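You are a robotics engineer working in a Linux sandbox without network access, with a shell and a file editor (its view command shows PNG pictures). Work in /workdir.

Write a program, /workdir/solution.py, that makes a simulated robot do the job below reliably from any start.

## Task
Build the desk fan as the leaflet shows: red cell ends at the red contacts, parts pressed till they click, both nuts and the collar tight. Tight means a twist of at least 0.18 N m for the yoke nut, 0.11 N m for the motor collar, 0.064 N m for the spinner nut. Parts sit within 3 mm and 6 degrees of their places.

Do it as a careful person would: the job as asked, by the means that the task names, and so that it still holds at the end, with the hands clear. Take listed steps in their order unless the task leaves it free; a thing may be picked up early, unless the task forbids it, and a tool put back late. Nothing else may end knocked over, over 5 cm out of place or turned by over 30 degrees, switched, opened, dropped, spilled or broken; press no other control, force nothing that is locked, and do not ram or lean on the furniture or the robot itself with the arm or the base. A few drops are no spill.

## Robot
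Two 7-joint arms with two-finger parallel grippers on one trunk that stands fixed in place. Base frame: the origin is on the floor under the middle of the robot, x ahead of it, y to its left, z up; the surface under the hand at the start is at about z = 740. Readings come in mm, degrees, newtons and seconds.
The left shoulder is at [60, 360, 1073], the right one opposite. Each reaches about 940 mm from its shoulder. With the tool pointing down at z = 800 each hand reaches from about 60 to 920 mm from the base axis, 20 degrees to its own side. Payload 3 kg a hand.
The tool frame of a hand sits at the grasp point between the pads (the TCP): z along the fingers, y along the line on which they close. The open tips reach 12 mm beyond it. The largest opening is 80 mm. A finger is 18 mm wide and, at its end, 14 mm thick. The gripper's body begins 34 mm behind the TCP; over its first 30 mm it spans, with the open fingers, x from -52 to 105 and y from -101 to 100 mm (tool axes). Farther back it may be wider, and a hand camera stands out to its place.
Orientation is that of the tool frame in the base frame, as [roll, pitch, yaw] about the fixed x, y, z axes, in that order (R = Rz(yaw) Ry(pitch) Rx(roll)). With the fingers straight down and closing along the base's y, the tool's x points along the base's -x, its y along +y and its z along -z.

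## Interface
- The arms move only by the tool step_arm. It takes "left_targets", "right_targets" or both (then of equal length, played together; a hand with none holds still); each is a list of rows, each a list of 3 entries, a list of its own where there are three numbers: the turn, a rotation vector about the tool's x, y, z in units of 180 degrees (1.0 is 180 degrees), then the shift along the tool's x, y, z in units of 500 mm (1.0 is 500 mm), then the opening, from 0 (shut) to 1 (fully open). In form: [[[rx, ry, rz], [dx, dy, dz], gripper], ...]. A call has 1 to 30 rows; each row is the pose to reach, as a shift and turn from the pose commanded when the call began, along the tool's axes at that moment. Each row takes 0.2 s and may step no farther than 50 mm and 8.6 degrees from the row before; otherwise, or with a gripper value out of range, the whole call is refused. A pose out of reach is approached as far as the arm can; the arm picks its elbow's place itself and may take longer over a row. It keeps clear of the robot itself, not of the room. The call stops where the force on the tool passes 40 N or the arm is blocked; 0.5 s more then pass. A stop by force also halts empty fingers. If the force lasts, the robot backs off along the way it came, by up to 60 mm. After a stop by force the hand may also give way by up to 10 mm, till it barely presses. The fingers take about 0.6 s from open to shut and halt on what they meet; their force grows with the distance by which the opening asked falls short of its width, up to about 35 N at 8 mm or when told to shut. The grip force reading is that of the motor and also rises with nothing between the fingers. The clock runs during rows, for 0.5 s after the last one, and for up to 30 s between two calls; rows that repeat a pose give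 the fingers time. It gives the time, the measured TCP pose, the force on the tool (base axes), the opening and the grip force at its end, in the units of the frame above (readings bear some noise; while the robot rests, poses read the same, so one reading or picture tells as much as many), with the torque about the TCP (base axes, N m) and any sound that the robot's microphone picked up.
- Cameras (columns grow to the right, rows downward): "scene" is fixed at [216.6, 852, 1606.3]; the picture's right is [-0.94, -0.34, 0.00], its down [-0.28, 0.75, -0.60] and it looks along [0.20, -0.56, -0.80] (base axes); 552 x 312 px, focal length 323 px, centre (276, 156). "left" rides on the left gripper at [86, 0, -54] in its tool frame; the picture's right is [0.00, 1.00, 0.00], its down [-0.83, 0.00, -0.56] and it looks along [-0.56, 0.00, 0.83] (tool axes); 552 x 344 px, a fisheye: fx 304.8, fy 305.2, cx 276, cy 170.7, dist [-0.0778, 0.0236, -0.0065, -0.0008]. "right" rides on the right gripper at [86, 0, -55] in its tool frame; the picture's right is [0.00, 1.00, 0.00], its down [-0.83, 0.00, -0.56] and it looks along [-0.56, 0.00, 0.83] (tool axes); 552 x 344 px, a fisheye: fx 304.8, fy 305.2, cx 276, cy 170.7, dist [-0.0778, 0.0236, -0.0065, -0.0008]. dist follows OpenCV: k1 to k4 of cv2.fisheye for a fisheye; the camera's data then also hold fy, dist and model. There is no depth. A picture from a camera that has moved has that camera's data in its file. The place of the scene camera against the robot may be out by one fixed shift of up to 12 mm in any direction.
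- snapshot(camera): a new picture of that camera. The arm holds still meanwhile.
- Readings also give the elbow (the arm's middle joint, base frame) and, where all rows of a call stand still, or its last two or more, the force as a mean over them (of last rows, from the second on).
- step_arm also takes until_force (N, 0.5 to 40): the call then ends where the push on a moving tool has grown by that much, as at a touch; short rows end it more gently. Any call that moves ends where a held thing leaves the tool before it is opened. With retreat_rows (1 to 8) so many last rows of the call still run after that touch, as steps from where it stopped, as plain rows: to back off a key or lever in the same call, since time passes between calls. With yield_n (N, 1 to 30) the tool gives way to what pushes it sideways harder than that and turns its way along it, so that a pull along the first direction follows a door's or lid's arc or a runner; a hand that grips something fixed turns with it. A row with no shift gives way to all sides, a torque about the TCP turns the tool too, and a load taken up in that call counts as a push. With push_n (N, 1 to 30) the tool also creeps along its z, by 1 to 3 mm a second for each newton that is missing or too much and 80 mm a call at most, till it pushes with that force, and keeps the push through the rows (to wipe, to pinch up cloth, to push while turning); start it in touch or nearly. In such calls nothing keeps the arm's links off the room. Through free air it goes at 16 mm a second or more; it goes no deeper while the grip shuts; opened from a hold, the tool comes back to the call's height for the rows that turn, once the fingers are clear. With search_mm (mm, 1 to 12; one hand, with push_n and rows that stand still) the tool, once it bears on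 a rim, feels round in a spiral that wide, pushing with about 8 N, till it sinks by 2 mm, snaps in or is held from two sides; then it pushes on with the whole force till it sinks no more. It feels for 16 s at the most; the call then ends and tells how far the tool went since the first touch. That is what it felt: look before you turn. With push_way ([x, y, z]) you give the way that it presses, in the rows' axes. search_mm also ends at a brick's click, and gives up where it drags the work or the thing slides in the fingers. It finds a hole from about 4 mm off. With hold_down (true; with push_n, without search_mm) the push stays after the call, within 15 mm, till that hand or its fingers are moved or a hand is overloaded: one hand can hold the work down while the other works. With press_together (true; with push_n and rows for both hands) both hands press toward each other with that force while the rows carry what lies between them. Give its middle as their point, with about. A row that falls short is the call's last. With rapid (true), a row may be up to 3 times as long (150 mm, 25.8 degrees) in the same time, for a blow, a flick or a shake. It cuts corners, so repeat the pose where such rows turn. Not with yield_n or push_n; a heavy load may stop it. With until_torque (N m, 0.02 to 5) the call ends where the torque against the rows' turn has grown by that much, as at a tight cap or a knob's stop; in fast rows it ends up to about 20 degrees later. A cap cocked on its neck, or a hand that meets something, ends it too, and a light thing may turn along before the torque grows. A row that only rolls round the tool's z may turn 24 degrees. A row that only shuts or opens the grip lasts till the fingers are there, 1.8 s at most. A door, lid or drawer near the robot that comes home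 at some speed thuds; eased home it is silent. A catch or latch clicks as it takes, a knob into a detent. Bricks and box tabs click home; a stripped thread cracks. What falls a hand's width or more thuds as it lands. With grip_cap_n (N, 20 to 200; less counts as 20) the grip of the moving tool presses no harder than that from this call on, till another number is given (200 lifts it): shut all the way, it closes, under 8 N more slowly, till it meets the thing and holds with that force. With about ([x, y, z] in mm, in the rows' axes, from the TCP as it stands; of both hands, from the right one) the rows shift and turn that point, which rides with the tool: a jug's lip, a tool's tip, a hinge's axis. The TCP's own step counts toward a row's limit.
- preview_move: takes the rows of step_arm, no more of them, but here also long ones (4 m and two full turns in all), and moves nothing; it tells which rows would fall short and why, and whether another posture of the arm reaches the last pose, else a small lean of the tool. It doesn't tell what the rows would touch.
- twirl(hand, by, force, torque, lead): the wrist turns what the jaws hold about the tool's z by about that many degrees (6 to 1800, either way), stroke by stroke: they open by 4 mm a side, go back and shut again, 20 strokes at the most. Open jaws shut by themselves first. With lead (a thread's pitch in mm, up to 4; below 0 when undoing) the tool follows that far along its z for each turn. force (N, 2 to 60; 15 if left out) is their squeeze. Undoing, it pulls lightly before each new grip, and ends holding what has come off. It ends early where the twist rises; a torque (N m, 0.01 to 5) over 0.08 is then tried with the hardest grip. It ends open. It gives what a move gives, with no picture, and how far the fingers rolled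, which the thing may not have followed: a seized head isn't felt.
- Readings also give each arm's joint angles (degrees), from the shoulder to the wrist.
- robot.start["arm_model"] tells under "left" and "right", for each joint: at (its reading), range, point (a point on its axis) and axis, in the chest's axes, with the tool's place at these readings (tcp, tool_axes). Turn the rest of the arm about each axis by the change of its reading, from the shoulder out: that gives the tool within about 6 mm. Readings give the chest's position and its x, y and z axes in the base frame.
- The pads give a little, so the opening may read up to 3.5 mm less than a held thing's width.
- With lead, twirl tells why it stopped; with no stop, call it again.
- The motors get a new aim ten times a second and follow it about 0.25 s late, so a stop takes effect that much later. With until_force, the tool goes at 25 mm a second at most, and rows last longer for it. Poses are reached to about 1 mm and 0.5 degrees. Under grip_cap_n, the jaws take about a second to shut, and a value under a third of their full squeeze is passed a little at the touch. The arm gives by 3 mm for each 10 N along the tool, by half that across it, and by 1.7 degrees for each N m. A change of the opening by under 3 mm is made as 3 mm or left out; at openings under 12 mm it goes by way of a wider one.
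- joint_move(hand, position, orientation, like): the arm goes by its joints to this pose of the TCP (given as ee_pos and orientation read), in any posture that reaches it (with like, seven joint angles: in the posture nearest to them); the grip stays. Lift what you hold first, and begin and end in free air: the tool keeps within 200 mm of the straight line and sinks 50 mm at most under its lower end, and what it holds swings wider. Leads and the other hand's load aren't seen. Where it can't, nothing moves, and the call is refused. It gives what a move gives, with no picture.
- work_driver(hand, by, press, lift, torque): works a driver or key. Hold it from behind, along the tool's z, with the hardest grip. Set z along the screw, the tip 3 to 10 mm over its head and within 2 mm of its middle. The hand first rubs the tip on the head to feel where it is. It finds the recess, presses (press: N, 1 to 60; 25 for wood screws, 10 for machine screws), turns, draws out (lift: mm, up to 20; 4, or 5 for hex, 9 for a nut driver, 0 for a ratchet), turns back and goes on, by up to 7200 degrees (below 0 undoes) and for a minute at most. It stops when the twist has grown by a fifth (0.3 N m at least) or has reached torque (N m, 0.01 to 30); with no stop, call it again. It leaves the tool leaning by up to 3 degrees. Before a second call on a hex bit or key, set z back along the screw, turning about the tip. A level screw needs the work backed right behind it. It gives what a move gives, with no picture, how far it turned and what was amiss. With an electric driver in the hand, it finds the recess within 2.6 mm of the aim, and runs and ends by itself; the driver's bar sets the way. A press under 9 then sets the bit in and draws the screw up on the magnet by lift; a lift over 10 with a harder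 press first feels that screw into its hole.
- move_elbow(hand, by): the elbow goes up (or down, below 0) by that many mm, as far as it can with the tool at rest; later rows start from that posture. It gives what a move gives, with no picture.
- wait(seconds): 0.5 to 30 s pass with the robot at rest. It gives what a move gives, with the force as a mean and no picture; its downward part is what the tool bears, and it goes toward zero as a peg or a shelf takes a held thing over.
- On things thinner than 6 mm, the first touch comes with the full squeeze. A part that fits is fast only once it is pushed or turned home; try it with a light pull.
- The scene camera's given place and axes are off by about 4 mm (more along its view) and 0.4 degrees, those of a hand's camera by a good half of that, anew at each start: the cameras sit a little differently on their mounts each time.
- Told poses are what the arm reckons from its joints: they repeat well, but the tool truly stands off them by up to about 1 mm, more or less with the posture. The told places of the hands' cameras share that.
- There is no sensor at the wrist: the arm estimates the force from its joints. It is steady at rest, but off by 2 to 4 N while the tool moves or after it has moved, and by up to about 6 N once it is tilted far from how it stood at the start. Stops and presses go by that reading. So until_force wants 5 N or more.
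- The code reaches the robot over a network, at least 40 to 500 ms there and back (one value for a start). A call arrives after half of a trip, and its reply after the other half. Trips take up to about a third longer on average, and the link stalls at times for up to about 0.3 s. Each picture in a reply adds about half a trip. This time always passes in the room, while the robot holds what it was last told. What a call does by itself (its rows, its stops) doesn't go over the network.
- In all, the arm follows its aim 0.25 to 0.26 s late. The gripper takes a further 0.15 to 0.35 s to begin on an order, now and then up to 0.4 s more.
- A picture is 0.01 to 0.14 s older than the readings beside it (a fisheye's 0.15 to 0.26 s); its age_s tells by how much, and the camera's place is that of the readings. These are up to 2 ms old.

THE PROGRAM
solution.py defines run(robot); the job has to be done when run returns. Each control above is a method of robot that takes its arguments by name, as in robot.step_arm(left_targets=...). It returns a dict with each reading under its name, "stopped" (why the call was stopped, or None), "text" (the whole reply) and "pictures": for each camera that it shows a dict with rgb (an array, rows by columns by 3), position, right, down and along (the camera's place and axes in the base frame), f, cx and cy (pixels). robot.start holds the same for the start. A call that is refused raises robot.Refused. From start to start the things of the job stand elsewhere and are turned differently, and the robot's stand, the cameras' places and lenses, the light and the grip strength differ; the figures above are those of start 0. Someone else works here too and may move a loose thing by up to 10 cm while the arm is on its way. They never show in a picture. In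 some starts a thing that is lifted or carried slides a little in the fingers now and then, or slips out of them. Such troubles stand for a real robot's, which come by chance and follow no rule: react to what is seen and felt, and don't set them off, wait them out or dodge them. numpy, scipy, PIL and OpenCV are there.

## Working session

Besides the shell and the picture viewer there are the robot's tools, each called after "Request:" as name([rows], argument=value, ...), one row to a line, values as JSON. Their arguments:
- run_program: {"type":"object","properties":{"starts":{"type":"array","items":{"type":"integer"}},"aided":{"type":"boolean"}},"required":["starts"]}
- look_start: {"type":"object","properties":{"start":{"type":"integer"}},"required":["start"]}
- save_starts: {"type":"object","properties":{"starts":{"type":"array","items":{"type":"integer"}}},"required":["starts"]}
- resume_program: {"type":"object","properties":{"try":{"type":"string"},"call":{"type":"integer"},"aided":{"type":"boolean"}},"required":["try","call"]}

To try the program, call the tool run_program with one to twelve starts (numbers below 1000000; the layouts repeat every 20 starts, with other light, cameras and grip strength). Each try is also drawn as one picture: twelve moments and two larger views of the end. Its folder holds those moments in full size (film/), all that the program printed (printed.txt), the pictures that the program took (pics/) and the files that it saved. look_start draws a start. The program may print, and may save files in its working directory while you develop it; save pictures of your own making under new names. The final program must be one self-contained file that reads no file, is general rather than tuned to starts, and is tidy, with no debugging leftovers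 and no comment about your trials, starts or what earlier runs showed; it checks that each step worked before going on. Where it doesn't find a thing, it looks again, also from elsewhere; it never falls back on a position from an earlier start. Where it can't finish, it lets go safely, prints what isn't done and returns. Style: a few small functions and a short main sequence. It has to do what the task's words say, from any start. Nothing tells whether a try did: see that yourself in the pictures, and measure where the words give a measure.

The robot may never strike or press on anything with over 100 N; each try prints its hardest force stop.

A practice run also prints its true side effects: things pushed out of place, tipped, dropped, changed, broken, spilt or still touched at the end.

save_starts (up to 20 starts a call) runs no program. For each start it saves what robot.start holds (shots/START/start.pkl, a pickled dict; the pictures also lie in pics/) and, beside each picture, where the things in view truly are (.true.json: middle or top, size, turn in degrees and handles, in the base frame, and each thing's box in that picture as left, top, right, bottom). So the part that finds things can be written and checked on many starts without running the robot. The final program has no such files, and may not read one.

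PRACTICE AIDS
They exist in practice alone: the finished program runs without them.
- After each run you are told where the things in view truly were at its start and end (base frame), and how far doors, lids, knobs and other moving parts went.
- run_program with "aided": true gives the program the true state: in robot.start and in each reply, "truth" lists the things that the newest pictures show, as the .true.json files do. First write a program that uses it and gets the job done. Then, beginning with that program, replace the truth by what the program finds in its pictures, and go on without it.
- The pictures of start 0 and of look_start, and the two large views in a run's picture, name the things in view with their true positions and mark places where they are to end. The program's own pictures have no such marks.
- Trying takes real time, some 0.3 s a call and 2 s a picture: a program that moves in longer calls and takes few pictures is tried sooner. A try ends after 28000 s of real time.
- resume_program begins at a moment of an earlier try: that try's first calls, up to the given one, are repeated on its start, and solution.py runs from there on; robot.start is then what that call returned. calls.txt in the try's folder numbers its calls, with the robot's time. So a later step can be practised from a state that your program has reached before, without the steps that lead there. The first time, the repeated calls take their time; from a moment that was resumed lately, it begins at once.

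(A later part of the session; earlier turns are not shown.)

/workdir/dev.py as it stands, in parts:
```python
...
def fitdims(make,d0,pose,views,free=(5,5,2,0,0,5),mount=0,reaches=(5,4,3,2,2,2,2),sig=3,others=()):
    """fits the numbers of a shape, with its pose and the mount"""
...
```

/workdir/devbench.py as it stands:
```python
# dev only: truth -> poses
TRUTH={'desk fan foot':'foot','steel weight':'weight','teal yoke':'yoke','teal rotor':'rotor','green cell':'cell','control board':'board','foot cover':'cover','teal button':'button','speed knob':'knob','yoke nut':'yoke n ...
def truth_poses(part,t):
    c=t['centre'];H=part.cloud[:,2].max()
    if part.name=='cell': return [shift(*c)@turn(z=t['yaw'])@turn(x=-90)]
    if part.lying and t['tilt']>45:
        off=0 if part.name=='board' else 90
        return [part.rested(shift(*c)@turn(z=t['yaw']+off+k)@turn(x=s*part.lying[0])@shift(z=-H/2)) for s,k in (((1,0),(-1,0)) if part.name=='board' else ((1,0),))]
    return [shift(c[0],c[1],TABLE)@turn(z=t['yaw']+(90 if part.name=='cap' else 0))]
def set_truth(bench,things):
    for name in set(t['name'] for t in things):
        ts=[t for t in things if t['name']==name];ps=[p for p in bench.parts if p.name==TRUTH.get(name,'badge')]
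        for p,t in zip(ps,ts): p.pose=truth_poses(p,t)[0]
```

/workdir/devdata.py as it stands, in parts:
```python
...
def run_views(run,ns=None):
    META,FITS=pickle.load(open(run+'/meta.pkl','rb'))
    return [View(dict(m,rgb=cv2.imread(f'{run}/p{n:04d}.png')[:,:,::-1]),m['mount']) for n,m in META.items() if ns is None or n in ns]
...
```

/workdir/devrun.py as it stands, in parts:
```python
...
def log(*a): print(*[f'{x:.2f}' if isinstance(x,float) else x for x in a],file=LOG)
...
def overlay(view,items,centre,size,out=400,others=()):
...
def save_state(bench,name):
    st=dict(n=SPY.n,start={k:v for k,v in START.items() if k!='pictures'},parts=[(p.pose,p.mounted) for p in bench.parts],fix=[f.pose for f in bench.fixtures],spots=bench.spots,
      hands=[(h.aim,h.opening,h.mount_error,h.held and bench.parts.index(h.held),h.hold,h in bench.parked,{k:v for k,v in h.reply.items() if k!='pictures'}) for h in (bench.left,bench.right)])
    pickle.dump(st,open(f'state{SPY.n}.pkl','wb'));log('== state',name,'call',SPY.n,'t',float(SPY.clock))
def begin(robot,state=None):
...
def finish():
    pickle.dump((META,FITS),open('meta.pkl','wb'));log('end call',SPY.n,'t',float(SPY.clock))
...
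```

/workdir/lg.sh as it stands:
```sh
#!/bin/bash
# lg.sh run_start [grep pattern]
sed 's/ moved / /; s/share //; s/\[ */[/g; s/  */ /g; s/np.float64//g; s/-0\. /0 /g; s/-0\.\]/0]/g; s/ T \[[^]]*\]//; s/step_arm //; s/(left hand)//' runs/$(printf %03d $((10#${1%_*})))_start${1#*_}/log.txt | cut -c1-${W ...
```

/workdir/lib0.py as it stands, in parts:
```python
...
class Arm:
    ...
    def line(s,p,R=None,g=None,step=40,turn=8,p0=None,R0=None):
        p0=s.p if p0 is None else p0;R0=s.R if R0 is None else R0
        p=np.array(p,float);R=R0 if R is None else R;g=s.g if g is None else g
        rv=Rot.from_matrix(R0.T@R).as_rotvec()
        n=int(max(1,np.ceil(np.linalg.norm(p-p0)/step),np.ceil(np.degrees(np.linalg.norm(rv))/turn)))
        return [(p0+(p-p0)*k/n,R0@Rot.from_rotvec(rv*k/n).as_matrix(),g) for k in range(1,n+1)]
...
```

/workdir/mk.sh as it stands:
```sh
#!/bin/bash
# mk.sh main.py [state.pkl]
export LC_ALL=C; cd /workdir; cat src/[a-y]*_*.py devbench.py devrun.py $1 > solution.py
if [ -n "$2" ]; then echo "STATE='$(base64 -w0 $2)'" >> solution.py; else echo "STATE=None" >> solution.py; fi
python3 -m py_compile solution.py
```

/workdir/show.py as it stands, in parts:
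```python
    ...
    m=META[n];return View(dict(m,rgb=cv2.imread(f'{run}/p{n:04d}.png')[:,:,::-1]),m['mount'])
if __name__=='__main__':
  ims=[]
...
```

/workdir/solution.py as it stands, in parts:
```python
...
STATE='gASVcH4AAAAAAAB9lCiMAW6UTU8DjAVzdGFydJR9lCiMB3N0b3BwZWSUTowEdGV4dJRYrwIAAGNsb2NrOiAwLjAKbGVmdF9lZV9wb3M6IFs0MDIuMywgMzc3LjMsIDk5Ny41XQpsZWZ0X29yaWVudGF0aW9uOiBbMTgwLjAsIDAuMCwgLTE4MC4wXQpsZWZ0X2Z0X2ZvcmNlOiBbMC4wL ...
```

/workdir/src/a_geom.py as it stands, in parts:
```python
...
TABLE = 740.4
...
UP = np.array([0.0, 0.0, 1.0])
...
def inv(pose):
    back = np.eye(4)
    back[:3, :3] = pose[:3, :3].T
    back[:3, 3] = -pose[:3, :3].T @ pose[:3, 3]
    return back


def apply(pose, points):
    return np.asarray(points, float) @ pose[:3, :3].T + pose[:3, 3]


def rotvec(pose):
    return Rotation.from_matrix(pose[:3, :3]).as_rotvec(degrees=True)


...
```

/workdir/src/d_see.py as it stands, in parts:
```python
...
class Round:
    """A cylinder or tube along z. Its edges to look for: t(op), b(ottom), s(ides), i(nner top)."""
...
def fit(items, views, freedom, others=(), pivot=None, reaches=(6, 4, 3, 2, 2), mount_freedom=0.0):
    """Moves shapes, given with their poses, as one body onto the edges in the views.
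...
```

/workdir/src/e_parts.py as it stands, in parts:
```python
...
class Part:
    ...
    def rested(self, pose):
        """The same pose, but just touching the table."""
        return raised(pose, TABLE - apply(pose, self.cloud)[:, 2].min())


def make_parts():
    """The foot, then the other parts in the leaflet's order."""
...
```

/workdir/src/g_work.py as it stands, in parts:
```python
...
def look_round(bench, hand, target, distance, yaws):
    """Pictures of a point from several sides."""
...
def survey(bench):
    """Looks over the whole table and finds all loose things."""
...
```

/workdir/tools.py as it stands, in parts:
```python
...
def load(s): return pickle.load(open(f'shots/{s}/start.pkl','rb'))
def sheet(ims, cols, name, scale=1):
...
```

View /workdir/v/a.png

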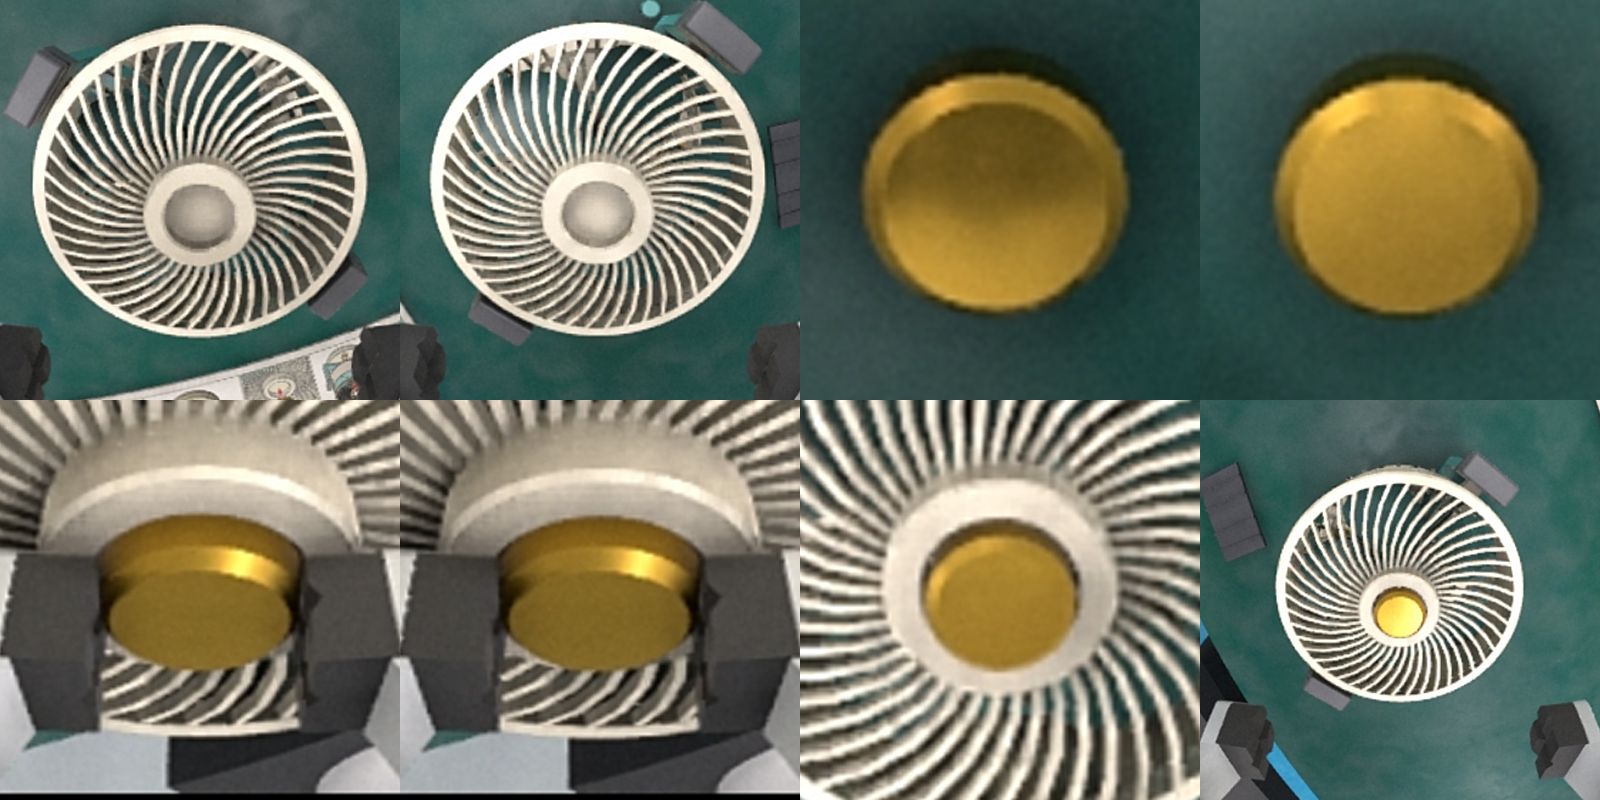

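```bash
cd /workdir
W=200 ./lg.sh 15_25 | tail -22; W=200 ./lg.sh 15_29 | head -6;  W=200 ./lg.sh 15_33 | head -6; W=200 ./lg.sh 15_25 | head -6; ls runs/015_start25/*.pkl runs/015_start29/*.pkl; cat devdata.py | head -40; cat tplan.py
```

```text
 ~~~~~^^^^^^^^
 File "solution.py", line 1121, in fetch
 put_down(b,part,move);truth(part.name)
 ~~~~~~~~^^^^^^^^^^^^^
 File "solution.py", line 1004, in put_down
 bench.travel(hand, raised(move.place, 25))
 ~~~~~~~~~~~~^^^^^^^^^^^^^^^^^^^^^^^^^^^^^^
 File "solution.py", line 767, in travel
 hand.swing(goal)
 ~~~~~~~~~~^^^^^^
 File "solution.py", line 229, in swing
 self.read(self.robot.joint_move(hand=self.side, position=over[:3, 3].tolist(), orientation=angles.tolist(), like=joints.tolist()))
 ~~~~~~~~~~~~~~~~~~~~~^^^^^^^^^^^^^^^^^^^^^^^^^^^^^^^^^^^^^^^^^^^^^^^^^^^^^^^^^^^^^^^^^^^^^^^^^^^^^^^^^^^^^^^^^^^^^^^^^^
 File "solution.py", line 1055, in f
 rep=getattr(s.r,k)(**kw);s.n+=1;s.note(rep);s.clock=rep.get('clock',s.clock)
 ~~~~~~~~~~~~^^
Refused: it found no way there; nothing moved
end call 60 t 144.00
[]
 fit 29 guard 1 0.39 [-0.8 1.1 -2.6] [0 0. 0]
 fit 29 guard 1 0.45 [0.4 0 -1.2] [0 0. 0]
 fit 39 foot 1 0.32 [-0.2 -0.9 -0.5] [0 0 0.]
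 fit 39 foot 1 0.88 [-0.1 -0.2 -2.3] [0 0 -1.]
== state before board call 45 t 113.60
[]
 fit 29 guard 1 0.69 [-0.8 0.8 -3.6] [0. 0 0.]
 fit 29 guard 1 0.82 [0 0 -0.1] [0. 0 0.]
 fit 39 foot 1 0.46 [-0.4 0.8 1.2] [0. 0 -0.7]
 fit 39 foot 1 0.85 [0. 0 -0.9] [0 0 0.6]
== state before board call 45 t 123.30
[]
 fit 29 guard 1 0.30 [1.6 1.4 -4.8] [0. 0. 0.]
 fit 29 guard 1 0.88 [1.2 -2.4 2.8] [0. 0 0.]
 fit 39 foot 1 0.29 [1.2 1.4 6.1] [0 0 -1.2]
 fit 39 foot 1 0.85 [0 -1.4 -3.8] [0. 0 0.9]
== state before board call 45 t 109.40
runs/015_start25/meta.pkl
runs/015_start25/state45.pkl
runs/015_start29/meta.pkl
runs/015_start29/state100.pkl
runs/015_start29/state110.pkl
runs/015_start29/state121.pkl
runs/015_start29/state131.pkl
runs/015_start29/state142.pkl
runs/015_start29/state148.pkl
runs/015_start29/state159.pkl
runs/015_start29/state168.pkl
runs/015_start29/state179.pkl
runs/015_start29/state189.pkl
runs/015_start29/state200.pkl
runs/015_start29/state208.pkl
runs/015_start29/state219.pkl
runs/015_start29/state225.pkl
runs/015_start29/state236.pkl
runs/015_start29/state45.pkl
runs/015_start29/state81.pkl
runs/015_start29/state89.pkl
from dev import *
exec(open('devbench.py').read())
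import json
def start_views(s):
    st=load(s);th={}
    for c in('left','right','scene'):
        for t in json.load(open(f'shots/{s}/pics/000_{c}.true.json'))['things']: th[t['name'],tuple(t['centre'])]=t
    V=[]
    for c in('left','right'):
        T=shift(*st[c+'_ee_pos']);T[:3,:3]=Rotation.from_euler('xyz',st[c+'_orientation'],degrees=True).as_matrix()
        V.append(View(dict(st['pictures'][c],tool=T,width=80),np.eye(4)))
    return V,list(th.values())
def survey_views(s):
    p,t=pickle.load(open(f'data/d{s}.pkl','rb'))
    return [View(q,np.eye(4)) for q in p['survey']],t
def run_views(run,ns=None):
    META,FITS=pickle.load(open(run+'/meta.pkl','rb'))
    return [View(dict(m,rgb=cv2.imread(f'{run}/p{n:04d}.png')[:,:,::-1]),m['mount']) for n,m in META.items() if ns is None or n in ns]
def survey2(s):
    run=f'runs/014_start{s}';return run_views(run),pickle.load(open(run+'/truth.pkl','rb'))
S2=[20,22,24,25,28,29,31,33,36,38]
from dev import *
exec(open('devbench.py').read())
import time,json,sys
class R: pass
import collections,os
WHY=collections.Counter()
_cs=Bench.can_stand
def cs(self,hand,tool,opening,cloud):
    ok=_cs(self,hand,tool,opening,cloud)
    if not ok:
        j=hand.chain.posture(tool);tl=round(np.degrees(np.arcsin(tool[2,0])));at='foot' if np.linalg.norm((tool-self.foot.pose)[:2,3])<95 else 'tab'
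        WHY[hand.side[0],at,tl,'table' if table_room(tool,WIDE_HAND)<1 else 'ik' if hand.chain.slack(j)<5 else 'arm' if arm_room(hand.chain,j,cloud)<=10 else 'hand%.0f'%room(HAND_BODY+finger_shape(opening),tool,cloud)]+=1
    return ok
if os.environ.get('W'): Bench.can_stand=cs
for s in map(int,sys.argv[1:]):
    r=R();r.start=load(s);b=Bench(r)
    if 0: print(b.left.chain.forward(b.left.joints)[1], b.left.chain.sense, b.left.chain.range[6],b.right.chain.sense,b.right.chain.range[6], [(p.name,len(p.cloud)) for p in b.parts])
    th={}
    for c in('left','right','scene'):
        for t in json.load(open(f'shots/{s}/pics/000_{c}.true.json'))['things']: th[t['name'],tuple(t['centre'])]=t
    set_truth(b,list(th.values()))
    out=[]
    for p in b.parts[1:]:
        if p.pose is not None:
            t0=time.time();seq=''
            for _ in range(4):
                m=next((m for d in range(int(__import__("os").environ.get("D",3))) for m in [b.plan(p,p.pose,d)] if m),None)
                if m is None: seq+='FAIL';break
                tl=lambda T:round(np.degrees(np.arcsin(T[2,0])))
                seq+=f'{m.hand.side[0]}{tl(m.pick)}'+(f'/{tl(m.place)}' if tl(m.pick)!=tl(m.place) else '')
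                p.pose=m.result
                if m.home: break
                seq+='>'
            if 'FAIL' in seq and WHY: print(p.name,dict(WHY))
            WHY.clear()
            if seq!='l0' or time.time()-t0>1: out.append(f'{p.name}:{seq}'+(f'({time.time()-t0:.0f}s)' if time.time()-t0>1 else ''))
        p.pose=p.home;p.mounted=True
    print(s,' '.join(out))
```

```bash
cd /workdir && cat > t8.py <<'EOF'
def run(robot):
    b=begin(robot,STATE);info={}
    try:
        survey(b);log([p.name for p in b.parts if p.pose is None]);info['survey']=[p.pose for p in b.parts];info['n0']=SPY.n
        for key,hand,part in (('rg',b.right,b.parts[-2]),('lf',b.left,b.foot),('lg',b.left,b.parts[-2])):
            info[key]=[v.n for v in look_round(b,hand,part.pose[:3,3]+15*UP,190,(0,90,-90,170))];log(key,info[key])
            info[key+'_truth']=dict(SPY.truth)
        save_state(b,'end')
    except Exception: log(traceback.format_exc())
    pickle.dump(info,open('info.pkl','wb'))
    finish()
EOF
./mk.sh t8.py
```

```text
(no output)
```

Request:
run_program(starts=[41,43,46,47,50,52,54,55,57,59], aided=true)

```text
start 41: the program ran to its end; ended at 142 s after 53 calls; force stops 0; side effects: none; picture: runs/028_start41/film.png
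truly, at the start (base frame, mm): desk fan foot middle [532.0, 109.0, 769.0], turned -79.0 degrees; steel weight middle [312.0, 521.0, 750.0], turned 59.0 degrees; teal yoke middle [580.0, 492.0, 789.0], turned 168.0 degrees; teal rotor middle [359.0, -51.0, 752.0], turned -14.0 degrees; green cell middle [402.0, 211.0, 754.0], turned -88.0 degrees; green cell middle [403.0, 167.0, 754.0], turned -88.0 degrees; control board middle [305.0, 197.0, 746.0], turned -141.0 degrees; foot cover middle [364.0, 338.0, 755.0], turned -82.0 degrees; teal button middle [649.0, 184.0, 745.0], turned 97.0 degrees; speed knob middle [356.0, 89.0, 746.0], turned 100.0 degrees; yoke nut middle [423.0, -165.0, 749.0], turned 86.0 degrees; fan drum middle [560.0, 326.0, 774.0], turned -89.0 degrees; pivot cap middle [644.0, -203.0, 747.0], turned 174.0 degrees; pivot cap middle [594.0, -246.0, 747.0], turned 25.0 degrees; fan motor middle [725.0, -122.0, 756.0], turned -158.0 degrees; motor collar middle [543.0, -336.0, 750.0], turned -3.0 degrees
truly, at the end (base frame, mm): desk fan foot middle [532.0, 109.0, 769.0], turned -79.0 degrees; steel weight middle [312.0, 521.0, 750.0], turned 59.0 degrees; teal yoke middle [580.0, 492.0, 789.0], turned 168.0 degrees; teal rotor middle [359.0, -51.0, 752.0], turned -14.0 degrees; green cell middle [402.0, 211.0, 754.0], turned -88.0 degrees; green cell middle [403.0, 167.0, 754.0], turned -88.0 degrees; control board middle [305.0, 197.0, 746.0], turned -141.0 degrees; foot cover middle [364.0, 338.0, 755.0], turned -82.0 degrees; teal button middle [649.0, 184.0, 745.0], turned 97.0 degrees; speed knob middle [356.0, 89.0, 746.0], turned 100.0 degrees; yoke nut middle [423.0, -165.0, 749.0], turned 86.0 degrees; fan drum middle [560.0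, 326.0, 774.0], turned -89.0 degrees; pivot cap middle [644.0, -203.0, 747.0], turned 174.0 degrees; pivot cap middle [594.0, -246.0, 747.0], turned 25.0 degrees; fan motor middle [725.0, -122.0, 756.0], turned -158.0 degrees; motor collar middle [543.0, -336.0, 750.0], turned -3.0 degrees

start 43: the program ran to its end; ended at 157 s after 53 calls; force stops 0; side effects: none; picture: runs/028_start43/film.png
truly, at the start (base frame, mm): desk fan foot middle [504.0, 164.0, 769.0], turned 8.0 degrees; steel weight middle [302.0, 548.0, 750.0], turned -128.0 degrees; teal yoke middle [458.0, 582.0, 789.0], turned 154.0 degrees; teal rotor middle [347.0, -25.0, 752.0], turned -89.0 degrees; green cell middle [316.0, 241.0, 754.0], turned -69.0 degrees; green cell middle [331.0, 200.0, 754.0], turned -69.0 degrees; control board middle [266.0, -133.0, 746.0], turned -60.0 degrees; foot cover middle [301.0, 405.0, 755.0], turned 1.0 degrees; teal button middle [330.0, 134.0, 745.0], turned 76.0 degrees; speed knob middle [290.0, -224.0, 746.0], turned -161.0 degrees; yoke nut middle [376.0, -171.0, 749.0], turned -21.0 degrees; fan drum middle [499.0, 368.0, 774.0], turned -71.0 degrees; pivot cap middle [441.0, -301.0, 747.0], turned 33.0 degrees; pivot cap middle [505.0, -119.0, 747.0], turned -121.0 degrees; fan motor middle [655.0, -118.0, 756.0], turned -43.0 degrees; motor collar middle [450.0, -135.0, 750.0], turned -90.0 degrees
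truly, at the end (base frame, mm): desk fan foot middle [504.0, 164.0, 769.0], turned 8.0 degrees; steel weight middle [302.0, 548.0, 750.0], turned -128.0 degrees; teal yoke middle [458.0, 582.0, 789.0], turned 154.0 degrees; teal rotor middle [347.0, -25.0, 752.0], turned -89.0 degrees; green cell middle [316.0, 241.0, 754.0], turned -69.0 degrees; green cell middle [331.0, 200.0, 754.0], turned -69.0 degrees; control board middle [266.0, -133.0, 746.0], turned -60.0 degrees; foot cover middle [301.0, 405.0, 755.0], turned 1.0 degrees; teal button middle [330.0, 134.0, 745.0], turned 76.0 degrees; speed knob middle [290.0, -224.0, 746.0], turned -161.0 degrees; yoke nut middle [376.0, -171.0, 749.0], turned -21.0 degrees; fan drum middle [499.0, 368.0, 774.0], turned -71.0 degrees; pivot cap middle [441.0, -301.0, 747.0], turned 33.0 degrees; pivot cap middle [505.0, -119.0, 747.0], turned -121.0 degrees; fan motor middle [655.0, -118.0, 756.0], turned -43.0 degrees; motor collar middle [450.0, -135.0, 750.0], turned -90.0 degrees

start 46: the program ran to its end; ended at 147 s after 49 calls; force stops 0; side effects: none; picture: runs/028_start46/film.png
truly, at the start (base frame, mm): desk fan foot middle [507.0, 186.0, 769.0], turned 4.0 degrees; steel weight middle [534.0, 633.0, 750.0], turned 33.0 degrees; teal yoke middle [318.0, 576.0, 789.0], turned 136.0 degrees; teal rotor middle [351.0, -26.0, 752.0], turned -86.0 degrees; green cell middle [340.0, 213.0, 754.0], turned -51.0 degrees; green cell middle [367.0, 178.0, 754.0], turned -51.0 degrees; control board middle [270.0, -148.0, 746.0], turned 121.0 degrees; foot cover middle [293.0, 345.0, 755.0], turned -86.0 degrees; teal button middle [321.0, 123.0, 745.0], turned -60.0 degrees;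 speed knob middle [244.0, 171.0, 746.0], turned 63.0 degrees; yoke nut middle [335.0, -178.0, 749.0], turned -169.0 degrees; fan drum middle [506.0, 375.0, 774.0], turned 16.0 degrees; pivot cap middle [578.0, 6.0, 747.0], turned -148.0 degrees; pivot cap middle [443.0, -334.0, 747.0], turned 85.0 degrees; fan motor middle [500.0, -74.0, 756.0], turned -175.0 degrees; motor collar middle [488.0, -225.0, 750.0], turned 63.0 degrees
truly, at the end (base frame, mm): desk fan foot middle [507.0, 186.0, 769.0], turned 4.0 degrees; steel weight middle [534.0, 633.0, 750.0], turned 33.0 degrees; teal yoke middle [318.0, 576.0, 789.0], turned 136.0 degrees; teal rotor middle [351.0, -26.0, 752.0], turned -86.0 degrees; green cell middle [340.0, 213.0, 754.0], turned -51.0 degrees; green cell middle [367.0, 178.0, 754.0], turned -51.0 degrees; control board middle [270.0, -148.0, 746.0], turned 121.0 degrees; foot cover middle [293.0, 345.0, 755.0], turned -86.0 degrees; teal button middle [321.0, 123.0, 745.0], turned -60.0 degrees; speed knob middle [244.0, 171.0, 746.0], turned 63.0 degrees; yoke nut middle [335.0, -178.0, 749.0], turned -169.0 degrees; fan drum middle [506.0, 375.0, 774.0], turned 16.0 degrees; pivot cap middle [578.0, 6.0, 747.0], turned -148.0 degrees; pivot cap middle [443.0, -334.0, 747.0], turned 85.0 degrees; fan motor middle [500.0, -74.0, 756.0], turned -175.0 degrees; motor collar middle [488.0, -225.0, 750.0], turned 63.0 degrees

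start 47: the program ran to its end; ended at 137 s after 53 calls; force stops 0; side effects: none; picture: runs/028_start47/film.png
truly, at the start (base frame, mm): desk fan foot middle [623.0, 126.0, 769.0], turned -176.0 degrees; steel weight middle [495.0, 572.0, 750.0], turned -138.0 degrees; teal yoke middle [643.0, 564.0, 789.0], turned 14.0 degrees; teal rotor middle [467.0, -74.0, 752.0], turned 6.0 degrees; green cell middle [413.0, 225.0, 754.0], turned -93.0 degrees; green cell middle [411.0, 181.0, 754.0], turned -93.0 degrees; control board middle [458.0, 105.0, 746.0], turned 176.0 degrees; foot cover middle [445.0, 373.0, 755.0], turned -86.0 degrees; teal button middle [469.0, 144.0, 745.0], turned -39.0 degrees; speed knob middle [394.0, 83.0, 746.0], turned -66.0 degrees; yoke nut middle [579.0, -199.0, 749.0], turned 55.0 degrees; fan drum middle [638.0, 348.0, 774.0], turned -97.0 degrees; pivot cap middle [758.0, -191.0, 747.0], turned -72.0 degrees; pivot cap middle [757.0, -293.0, 747.0], turned -178.0 degrees; fan motor middle [661.0, -201.0, 756.0], turned -70.0 degrees; motor collar middle [535.0, -320.0, 750.0], turned -140.0 degrees
truly, at the end (base frame, mm): desk fan foot middle [623.0, 126.0, 769.0], turned -176.0 degrees; steel weight middle [495.0, 572.0, 750.0], turned -138.0 degrees; teal yoke middle [643.0, 564.0, 789.0], turned 14.0 degrees; teal rotor middle [467.0, -74.0, 752.0], turned 6.0 degrees; green cell middle [413.0, 225.0, 754.0], turned -93.0 degrees; green cell middle [411.0, 181.0, 754.0], turned -93.0 degrees; control board middle [458.0, 105.0, 746.0], turned 176.0 degrees; foot cover middle [445.0, 373.0, 755.0], turned -86.0 degrees; teal button middle [469.0, 144.0, 745.0], turned -39.0 degrees;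 speed knob middle [394.0, 83.0, 746.0], turned -66.0 degrees; yoke nut middle [579.0, -199.0, 749.0], turned 55.0 degrees; fan drum middle [638.0, 348.0, 774.0], turned -97.0 degrees; pivot cap middle [758.0, -191.0, 747.0], turned -72.0 degrees; pivot cap middle [757.0, -293.0, 747.0], turned -178.0 degrees; fan motor middle [661.0, -201.0, 756.0], turned -70.0 degrees; motor collar middle [535.0, -320.0, 750.0], turned -140.0 degrees

start 50: the program ran to its end; ended at 144 s after 53 calls; force stops 0; side effects: none; picture: runs/028_start50/film.png
truly, at the start (base frame, mm): desk fan foot middle [461.0, 177.0, 769.0], turned -106.0 degrees; steel weight middle [281.0, 523.0, 750.0], turned -80.0 degrees; teal yoke middle [462.0, 635.0, 789.0], turned 158.0 degrees; teal rotor middle [288.0, -4.0, 752.0], turned 95.0 degrees; green cell middle [293.0, 268.0, 754.0], turned -87.0 degrees; green cell middle [295.0, 224.0, 754.0], turned -87.0 degrees; control board middle [301.0, 136.0, 746.0], turned -73.0 degrees; foot cover middle [297.0, 393.0, 755.0], turned -106.0 degrees; teal button middle [599.0, 275.0, 745.0], turned -53.0 degrees; speed knob middle [587.0, 182.0, 746.0], turned 61.0 degrees; yoke nut middle [307.0, -114.0, 749.0], turned -52.0 degrees; fan drum middle [517.0, 390.0, 774.0], turned 173.0 degrees; pivot cap middle [509.0, -319.0, 747.0], turned -46.0 degrees; pivot cap middle [676.0, -60.0, 747.0], turned 56.0 degrees; fan motor middle [394.0, -205.0, 756.0], turned 139.0 degrees; motor collar middle [493.0, -174.0, 750.0], turned -88.0 degrees
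truly, at the end (base frame, mm): desk fan foot middle [461.0, 177.0, 769.0], turned -106.0 degrees; teal yoke middle [462.0, 635.0, 789.0], turned 158.0 degrees; teal rotor middle [288.0, -4.0, 752.0], turned 95.0 degrees; green cell middle [293.0, 268.0, 754.0], turned -87.0 degrees; green cell middle [295.0, 224.0, 754.0], turned -87.0 degrees; control board middle [301.0, 136.0, 746.0], turned -73.0 degrees; teal button middle [599.0, 275.0, 745.0], turned -53.0 degrees; speed knob middle [587.0, 182.0, 746.0], turned 61.0 degrees; yoke nut middle [307.0, -114.0, 749.0], turned -52.0 degrees; fan drum middle [517.0, 390.0, 774.0], turned 173.0 degrees; pivot cap middle [509.0, -319.0, 747.0], turned -46.0 degrees; pivot cap middle [676.0, -60.0, 747.0], turned 56.0 degrees; fan motor middle [394.0, -205.0, 756.0], turned 139.0 degrees; motor collar middle [493.0, -174.0, 750.0], turned -88.0 degrees; spinner nut middle [238.0, -109.0, 746.0], turned 166.0 degrees; fan guard middle [500.0, -16.0, 752.0], turned -94.0 degrees

start 52: the program ran to its end; ended at 137 s after 53 calls; force stops 0; side effects: none; picture: runs/028_start52/film.png
truly, at the start (base frame, mm): desk fan foot middle [503.0, 230.0, 769.0], turned -86.0 degrees; steel weight middle [346.0, 638.0, 750.0], turned -43.0 degrees; teal yoke middle [596.0, 677.0, 789.0], turned -94.0 degrees; teal rotor middle [369.0, 47.0, 752.0], turned -97.0 degrees; green cell middle [319.0, 323.0, 754.0], turned -103.0 degrees; green cell middle [309.0, 281.0, 754.0], turned -103.0 degrees; control board middle [349.0, -208.0, 746.0], turned -14.0 degrees; foot cover middle [367.0, 498.0, 755.0], turned -114.0 degrees; teal button middle [441.0, 347.0, 745.0], turned -170.0 degrees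; speed knob middle [364.0, 196.0, 746.0], turned -90.0 degrees; yoke nut middle [433.0, -76.0, 749.0], turned -86.0 degrees; fan drum middle [567.0, 439.0, 774.0], turned 100.0 degrees; pivot cap middle [421.0, -133.0, 747.0], turned 64.0 degrees; pivot cap middle [640.0, -127.0, 747.0], turned -178.0 degrees; fan motor middle [714.0, -126.0, 756.0], turned -25.0 degrees; motor collar middle [543.0, -58.0, 750.0], turned -108.0 degrees
truly, at the end (base frame, mm): desk fan foot middle [503.0, 230.0, 769.0], turned -86.0 degrees; steel weight middle [346.0, 638.0, 750.0], turned -43.0 degrees; teal yoke middle [596.0, 677.0, 789.0], turned -94.0 degrees; teal rotor middle [369.0, 47.0, 752.0], turned -97.0 degrees; green cell middle [319.0, 323.0, 754.0], turned -103.0 degrees; green cell middle [309.0, 281.0, 754.0], turned -103.0 degrees; control board middle [349.0, -208.0, 746.0], turned -14.0 degrees; foot cover middle [367.0, 498.0, 755.0], turned -114.0 degrees; teal button middle [441.0, 347.0, 745.0], turned -170.0 degrees; speed knob middle [364.0, 196.0, 746.0], turned -90.0 degrees; yoke nut middle [433.0, -76.0, 749.0], turned -86.0 degrees; fan drum middle [567.0, 439.0, 774.0], turned 100.0 degrees; pivot cap middle [421.0, -133.0, 747.0], turned 64.0 degrees; pivot cap middle [640.0, -127.0, 747.0], turned -178.0 degrees; fan motor middle [714.0, -126.0, 756.0], turned -25.0 degrees; motor collar middle [543.0, -58.0, 750.0], turned -108.0 degrees

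start 54: the program ran to its end; ended at 145 s after 53 calls; force stops 0; side effects: none; picture: runs/028_start54/film.png
truly, at the start (base frame, mm): desk fan foot middle [609.0, 132.0, 769.0], turned -92.0 degrees; steel weight middle [487.0, 511.0, 750.0], turned 30.0 degrees; teal yoke middle [605.0, 576.0, 789.0], turned -100.0 degrees; teal rotor middle [490.0, -52.0, 752.0], turned -89.0 degrees; green cell middle [449.0, 186.0, 754.0], turned -86.0 degrees; green cell middle [453.0, 143.0, 754.0], turned -86.0 degrees; control board middle [437.0, 60.0, 746.0], turned -50.0 degrees; foot cover middle [466.0, 377.0, 755.0], turned 167.0 degrees; teal button middle [518.0, 241.0, 745.0], turned -152.0 degrees; speed knob middle [394.0, 229.0, 746.0], turned -87.0 degrees; yoke nut middle [515.0, -199.0, 749.0], turned -92.0 degrees; fan drum middle [667.0, 335.0, 774.0], turned -3.0 degrees; pivot cap middle [707.0, -276.0, 747.0], turned 178.0 degrees; pivot cap middle [772.0, -223.0, 747.0], turned -136.0 degrees; fan motor middle [448.0, -208.0, 756.0], turned -72.0 degrees; motor collar middle [597.0, -204.0, 750.0], turned -93.0 degrees
truly, at the end (base frame, mm): desk fan foot middle [609.0, 132.0, 769.0], turned -92.0 degrees; steel weight middle [487.0, 511.0, 750.0], turned 30.0 degrees; teal yoke middle [605.0, 576.0, 789.0], turned -100.0 degrees; teal rotor middle [490.0, -52.0, 752.0], turned -89.0 degrees; green cell middle [449.0, 186.0, 754.0], turned -86.0 degrees; green cell middle [453.0, 143.0, 754.0], turned -86.0 degrees; control board middle [437.0, 60.0, 746.0], turned -50.0 degrees; foot cover middle [466.0, 377.0, 755.0], turned 167.0 degrees; teal button middle [518.0, 241.0, 745.0], turned -152.0 degrees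; speed knob middle [394.0, 229.0, 746.0], turned -87.0 degrees; yoke nut middle [515.0, -199.0, 749.0], turned -92.0 degrees; fan drum middle [667.0, 335.0, 774.0], turned -3.0 degrees; pivot cap middle [707.0, -276.0, 747.0], turned 178.0 degrees; pivot cap middle [772.0, -223.0, 747.0], turned -136.0 degrees; fan motor middle [448.0, -208.0, 756.0], turned -72.0 degrees; motor collar middle [597.0, -204.0, 750.0], turned -93.0 degrees

start 55: the program ran to its end; ended at 136 s after 53 calls; force stops 0; side effects: none; picture: runs/028_start55/film.png
truly, at the start (base frame, mm): desk fan foot middle [458.0, 132.0, 769.0], turned 133.0 degrees; steel weight middle [279.0, 443.0, 750.0], turned -61.0 degrees; teal yoke middle [334.0, 576.0, 789.0], turned 105.0 degrees; teal rotor middle [314.0, -73.0, 752.0], turned -107.0 degrees; green cell middle [306.0, 225.0, 754.0], turned -85.0 degrees; green cell middle [309.0, 181.0, 754.0], turned -85.0 degrees; control board middle [239.0, 49.0, 746.0], turned 78.0 degrees; foot cover middle [320.0, 335.0, 755.0], turned -90.0 degrees; speed knob middle [289.0, 66.0, 746.0], turned 105.0 degrees; yoke nut middle [368.0, -200.0, 749.0], turned -96.0 degrees; fan drum middle [542.0, 561.0, 774.0], turned -123.0 degrees; pivot cap middle [719.0, -67.0, 747.0], turned 143.0 degrees; pivot cap middle [602.0, -118.0, 747.0], turned 94.0 degrees; fan motor middle [599.0, -262.0, 756.0], turned 114.0 degrees; motor collar middle [469.0, -187.0, 750.0], turned -76.0 degrees; spinner nut middle [277.0, -219.0, 746.0], turned 175.0 degrees
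truly, at the end (base frame, mm): desk fan foot middle [458.0, 132.0, 769.0], turned 133.0 degrees; steel weight middle [279.0, 443.0, 750.0], turned -61.0 degrees; teal yoke middle [334.0, 576.0, 789.0], turned 105.0 degrees; teal rotor middle [314.0, -73.0, 752.0], turned -107.0 degrees; green cell middle [306.0, 225.0, 754.0], turned -85.0 degrees; green cell middle [309.0, 181.0, 754.0], turned -85.0 degrees; control board middle [239.0, 49.0, 746.0], turned 78.0 degrees; foot cover middle [320.0, 335.0, 755.0], turned -90.0 degrees; teal button middle [244.0, 124.0, 745.0], turned -139.0 degrees; speed knob middle [289.0, 66.0, 746.0], turned 105.0 degrees; yoke nut middle [368.0, -200.0, 749.0], turned -96.0 degrees; pivot cap middle [719.0, -67.0, 747.0], turned 143.0 degrees; pivot cap middle [602.0, -118.0, 747.0], turned 94.0 degrees; fan motor middle [599.0, -262.0, 756.0], turned 114.0 degrees; motor collar middle [469.0, -187.0, 750.0], turned -76.0 degrees; spinner nut middle [277.0, -219.0, 746.0], turned 175.0 degrees

start 57: the program ran to its end; ended at 151 s after 53 calls; force stops 0; side effects: none; picture: runs/028_start57/film.png
truly, at the start (base frame, mm): desk fan foot middle [548.0, 63.0, 769.0], turned 144.0 degrees; steel weight middle [322.0, 467.0, 750.0], turned 8.0 degrees; teal yoke middle [550.0, 497.0, 789.0], turned 42.0 degrees; teal rotor middle [340.0, -118.0, 752.0], turned -163.0 degrees; green cell middle [300.0, 163.0, 754.0], turned -86.0 degrees; green cell middle [303.0, 119.0, 754.0], turned -86.0 degrees; control board middle [390.0, 134.0, 746.0], turned -120.0 degrees; foot cover middle [356.0, 311.0, 755.0], turned -98.0 degrees; teal button middle [422.0, 56.0, 745.0], turned 144.0 degrees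; speed knob middle [657.0, -84.0, 746.0], turned -127.0 degrees; yoke nut middle [572.0, -271.0, 749.0], turned 58.0 degrees; fan drum middle [567.0, 284.0, 774.0], turned -95.0 degrees; pivot cap middle [517.0, -390.0, 747.0], turned 79.0 degrees; pivot cap middle [708.0, -191.0, 747.0], turned -143.0 degrees; fan motor middle [393.0, -248.0, 756.0], turned 165.0 degrees; motor collar middle [481.0, -282.0, 750.0], turned -74.0 degrees
truly, at the end (base frame, mm): desk fan foot middle [567.0, 113.0, 769.0], turned 145.0 degrees; steel weight middle [322.0, 467.0, 750.0], turned 8.0 degrees; teal yoke middle [550.0, 497.0, 789.0], turned 42.0 degrees; teal rotor middle [340.0, -118.0, 752.0], turned -163.0 degrees; green cell middle [300.0, 163.0, 754.0], turned -86.0 degrees; green cell middle [303.0, 119.0, 754.0], turned -86.0 degrees; control board middle [390.0, 134.0, 746.0], turned -120.0 degrees; foot cover middle [356.0, 311.0, 755.0], turned -98.0 degrees; teal button middle [422.0, 56.0, 745.0], turned 144.0 degrees; speed knob middle [657.0, -84.0, 746.0], turned -127.0 degrees; yoke nut middle [572.0, -271.0, 749.0], turned 58.0 degrees; fan drum middle [567.0, 284.0, 774.0], turned -95.0 degrees; pivot cap middle [517.0, -390.0, 747.0], turned 79.0 degrees; pivot cap middle [708.0, -191.0, 747.0], turned -143.0 degrees; fan motor middle [393.0, -248.0, 756.0], turned 165.0 degrees; motor collar middle [481.0, -282.0, 750.0], turned -74.0 degrees

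start 59: the program ran to its end; ended at 147 s after 53 calls; force stops 0; side effects: none; picture: runs/028_start59/film.png
truly, at the start (base frame, mm): desk fan foot middle [579.0, 133.0, 769.0], turned -154.0 degrees; steel weight middle [392.0, 563.0, 750.0], turned -131.0 degrees; teal yoke middle [567.0, 530.0, 789.0], turned 127.0 degrees; teal rotor middle [412.0, -74.0, 752.0], turned -85.0 degrees; green cell middle [380.0, 146.0, 754.0], turned -88.0 degrees; green cell middle [382.0, 102.0, 754.0], turned -88.0 degrees; control board middle [458.0, 192.0, 746.0], turned 84.0 degrees; foot cover middle [393.0, 333.0, 755.0], turned -85.0 degrees; teal button middle [329.0, -170.0, 745.0], turned 62.0 degrees; speed knob middle [448.0, 117.0, 746.0], turned -162.0 degrees; yoke nut middle [478.0, -214.0, 749.0], turned -84.0 degrees; fan drum middle [595.0, 335.0, 774.0], turned -90.0 degrees; pivot cap middle [763.0, -303.0, 747.0], turned 50.0 degrees; pivot cap middle [779.0, -92.0, 747.0], turned 171.0 degrees; fan motor middle [568.0, -307.0, 756.0], turned -58.0 degrees; motor collar middle [546.0, -181.0, 750.0], turned -92.0 degrees
truly, at the end (base frame, mm): desk fan foot middle [579.0, 133.0, 769.0], turned -154.0 degrees; steel weight middle [392.0, 563.0, 750.0], turned -131.0 degrees; teal yoke middle [567.0, 530.0, 789.0], turned 127.0 degrees; teal rotor middle [412.0, -74.0, 752.0], turned -85.0 degrees; green cell middle [380.0, 146.0, 754.0], turned -88.0 degrees; green cell middle [382.0, 102.0, 754.0], turned -88.0 degrees; control board middle [458.0, 192.0, 746.0], turned 84.0 degrees; foot cover middle [393.0, 333.0, 755.0], turned -85.0 degrees; teal button middle [329.0, -170.0, 745.0], turned 62.0 degrees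; speed knob middle [448.0, 117.0, 746.0], turned -162.0 degrees; yoke nut middle [478.0, -214.0, 749.0], turned -84.0 degrees; fan drum middle [595.0, 335.0, 774.0], turned -90.0 degrees; pivot cap middle [763.0, -303.0, 747.0], turned 50.0 degrees; pivot cap middle [779.0, -92.0, 747.0], turned 171.0 degrees; fan motor middle [568.0, -307.0, 756.0], turned -58.0 degrees; motor collar middle [546.0, -181.0, 750.0], turned -92.0 degrees
```

```bash
cd /workdir
cat > cal1.py <<'EOF'
from devdata import *
S=[41,43,46,47,50,52,54,55,57,59]
parts=make_parts();foot,guard=parts[0],parts[-2]
def data(s):
    run=f'runs/028_start{s}';info=pickle.load(open(run+'/info.pkl','rb'));return run,info
def cal(part,pose,views,stages):
    out=[]
    for fr,mf,reaches in stages:
        m,sh=fit([(part.shape,pose)],views,fr,mount_freedom=mf,reaches=reaches);pose=m@pose;out.append(round(float(sh),2))
    return pose,inv(views[0].told)@views[0].pose,out
if __name__=='__main__':
  for s in S:
    run,info=data(s);line=f'{s} '
    for key,part,k,name in (('rg',guard,-2,'fan guard'),('lf',foot,0,'desk fan foot'),('lg',guard,-2,'fan guard')):
        V=run_views(run,info[key]);pose=part.rested(info['survey'][k]);y=4*(k==0);M=(2.5,2.5,2.5,.3,.3,.3)
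        pose,me,sh=cal(part,pose,V,[((5,5,0,0,0,y),M,(16,12,8)),((5,5,.1,0,0,y),M,(8,6,4,3,2,2))])
        t=info[key+'_truth'][name][0]
        line+=f'| {key}{len(V)} {sh} err {np.round(pose[:3,3]-[*t["centre"][:2],TABLE],1)} m {np.round(me[:3,3],1)}{np.round(rotvec(me),1)} '
    print(line.replace('  ',' ').replace('[ ','['))
EOF
python3 cal1.py
```

```text
Traceback (most recent call last):
  File "/workdir/cal1.py", line 17, in <module>
    t=info[key+'_truth'][name][0]
      ~~~~~~~~~~~~~~~~~~^^^^^^
KeyError: 'fan guard'
```

```bash
cd /workdir && sed -i "s/t=info\[key+'_truth'\]\[name\]\[0\]/t=(info[key+'_truth'].get(name) or info['lg_truth'].get(name) or [dict(centre=pose[:3,3])])[0]/" cal1.py && python3 cal1.py
```

```text
41 | rg4 [0.83, 0.86] err [0.  0. -0.1] m [3.3 -1.3 -1.2][-0.7 -0.3 -0.3] | lf4 [0.72, 0.85] err [0.1 -0.5 0.1] m [1.  0.9 -3.7][-0.1 0.2 0.1] | lg4 [0.82, 0.86] err [0. 0. 0.2] m [0.8 -0.3 -3.1][-0.8 0.2 0.1] 
43 | rg4 [0.79, 0.83] err [0. 0. 0.1] m [2. -1.1 1.5][-0.9 -0.2 0.2] | lf4 [0.73, 0.87] err [-0.3 0.2 -0.1] m [1.1 1.1 0.7][-0.3 -0.1 -0.1] | lg4 [0.88, 0.92] err [0. 0. 0.] m [1. -0.1 1.5][-1. -0.1 -0.1] 
46 | rg4 [0.8, 0.84] err [0. 0. 0.1] m [1.1 -4.2 1.4][-0.8 -0.2 0.2] | lf4 [0.77, 0.88] err [-0.6 0.4 -0. ] m [-2.2 0.6 0.3][-0. -0. -0.] | lg2 [0.79, 0.84] err [0. 0. -0.] m [-2.5 -0.9 1.7][-1. -0. -0.3] 
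47 | rg4 [0.76, 0.81] err [0. 0. 0.] m [-0.3 -2.4 -0.6][-0.6 0.2 -0.7] | lf4 [0.72, 0.83] err [-0.1 -0.6 -0. ] m [2.1 1.4 -2.3][0.1 0.2 -0. ] | lg4 [0.81, 0.85] err [0. 0. 0.1] m [2.2 0.9 -1.5][-0.5 0.1 -0.1] 
50 | rg4 [0.84, 0.87] err [-0. -1.5 0. ] m [-0. -1.9 -1.1][-0.9 0. -0.2] | lf4 [0.74, 0.86] err [-0.1 0.3 0.1] m [2.1 0.2 -3. ][-0.2 0.1 0.4] | lg4 [0.83, 0.87] err [-0. -0.4 0.1] m [1.9 -1.1 -2.2][-0.9 0.1 0.3] 
52 | rg4 [0.83, 0.88] err [0. 0. 0.] m [-0.1 -3. -5.5][-0.8 0.1 -0. ] | lf4 [0.74, 0.87] err [-0. -0.4 -0. ] m [-1.  0.4 1.6][-0.3 0.2 0. ] | lg4 [0.87, 0.91] err [0. 0. 0.] m [-0.9 -0.9 2.4][-1.1 0.2 0. ] 
54 | rg4 [0.82, 0.86] err [0. 0. 0.] m [1.6 -0.1 1.7][-0.7 0.2 -0.3] | lf4 [0.74, 0.86] err [0. -0.2 0. ] m [0.3 -3.5 -1.6][-0.1 0.4 -0.3] | lg4 [0.76, 0.82] err [0. 0. 0.] m [1.1 -4.8 -0.4][-0.8 0.2 0. ] 
55 | rg4 [0.79, 0.84] err [0. 0. 0.1] m [-0.5 -1.1 -0.5][-0.9 0.3 -0.3] | lf4 [0.69, 0.81] err [-0.1 0.8 0. ] m [0.7 0.4 3.3][-0.2 -0.2 0.2] | lg4 [0.81, 0.85] err [0. 0. 0.] m [0.8 -1.1 4.3][-1. -0.2 0.1] 
57 | rg4 [0.81, 0.84] err [0. 0. 0.1] m [-2.5 -1.7 2.2][-0.7 0.2 -0.3] | lf4 [0.13, 0.19] err [-17. -56.5  0. ] m [2.6 0.2 -2.5][0.7 -1.  0.1] | lg4 [0.86, 0.88] err [0.  0. -0.1] m [1.6 -2.2 -1.1][-0.8 -0.3 -0. ] 
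59 | rg4 [0.78, 0.82] err [0. 0. 0.1] m [-0.9 -1.8 3. ][-0.5 -0.3 0.4] | lf4 [0.73, 0.86] err [0.2 -0.7 0. ] m [1.5 -1.1 0.2][0. -0.1 0.1] | lg4 [0.85, 0.89] err [0. 0. 0.2] m [0.3 -2.5 0.9][-0.8 0.2 -0.2] 
```

```bash
cd /workdir && cat > cal2.py <<'EOF'
from cal1 import *
M=(2.5,2.5,2.5,.3,.3,.3);ims=[]
def make(R,zt,r,zi,Rh,zh,rh): return [Round(R,0,zt,'t',r),Round(r+1,0,zi,'i',r),Round(Rh,12,zh,'ti',rh)]
for s in (41,43,50,52,55):
    run,info=data(s)
    V=run_views(run,info['lf']);pose,me,sh=cal(foot,foot.rested(info['survey'][0]),V,[((5,5,0,0,0,4),M,(16,12,8)),((5,5,0,0,0,4),M,(8,6,4,3,2,2))])
    V=run_views(run,info['lg'])
    for v in V: v.pose=v.told@me
    m,sh=fit([(guard.shape,guard.rested(info['survey'][-2]))],V,(5,5,0,0,0,0),reaches=(10,6,4,3,2))
    d,pose=fitdims(make,(68,12.4,62.6,12.4,20.8,23.4,13.3),m@guard.rested(info['survey'][-2]),V,free=(2,2,0,0,0,0))
    if s==43:
        ims=[overlay(V[0],[(make(*d),pose)],apply(pose,c),sz,500) for c,sz in (((0,0,15),160),((0,0,20),60))]+[overlay(V[0],[],apply(pose,(0,0,10))+68*(V[0].eye-pose[:3,3])*[1,1,0]/np.linalg.norm((V[0].eye-pose[:3,3])[:2]),60,500)]
sheet(ims,3,'v/a.png')
EOF
python3 cal2.py
```

```text
dims [70.14  7.31 63.95  8.64 20.91 20.64 13.64] pose [ 538.63 -101.44  740.4 ] -0.0 med 0.194 share 0.97 mount 
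dims [69.89  7.65 63.79  8.98 20.91 20.8  13.65] pose [505.63  -4.84 740.4 ] 0.0 med 0.226 share 0.96 mount 
dims [70.22  7.23 63.78  8.59 21.   20.59 13.62] pose [499.99 -16.42 740.4 ] 0.0 med 0.203 share 0.97 mount 
dims [70.03  7.63 63.78  8.78 21.01 20.75 13.5 ] pose [575.75  68.22 740.4 ] -0.0 med 0.208 share 0.96 mount 
dims [70.21  7.34 63.77  8.54 20.94 20.68 13.58] pose [479.92 -59.45 740.4 ] 0.0 med 0.26 share 0.96 mount 
```

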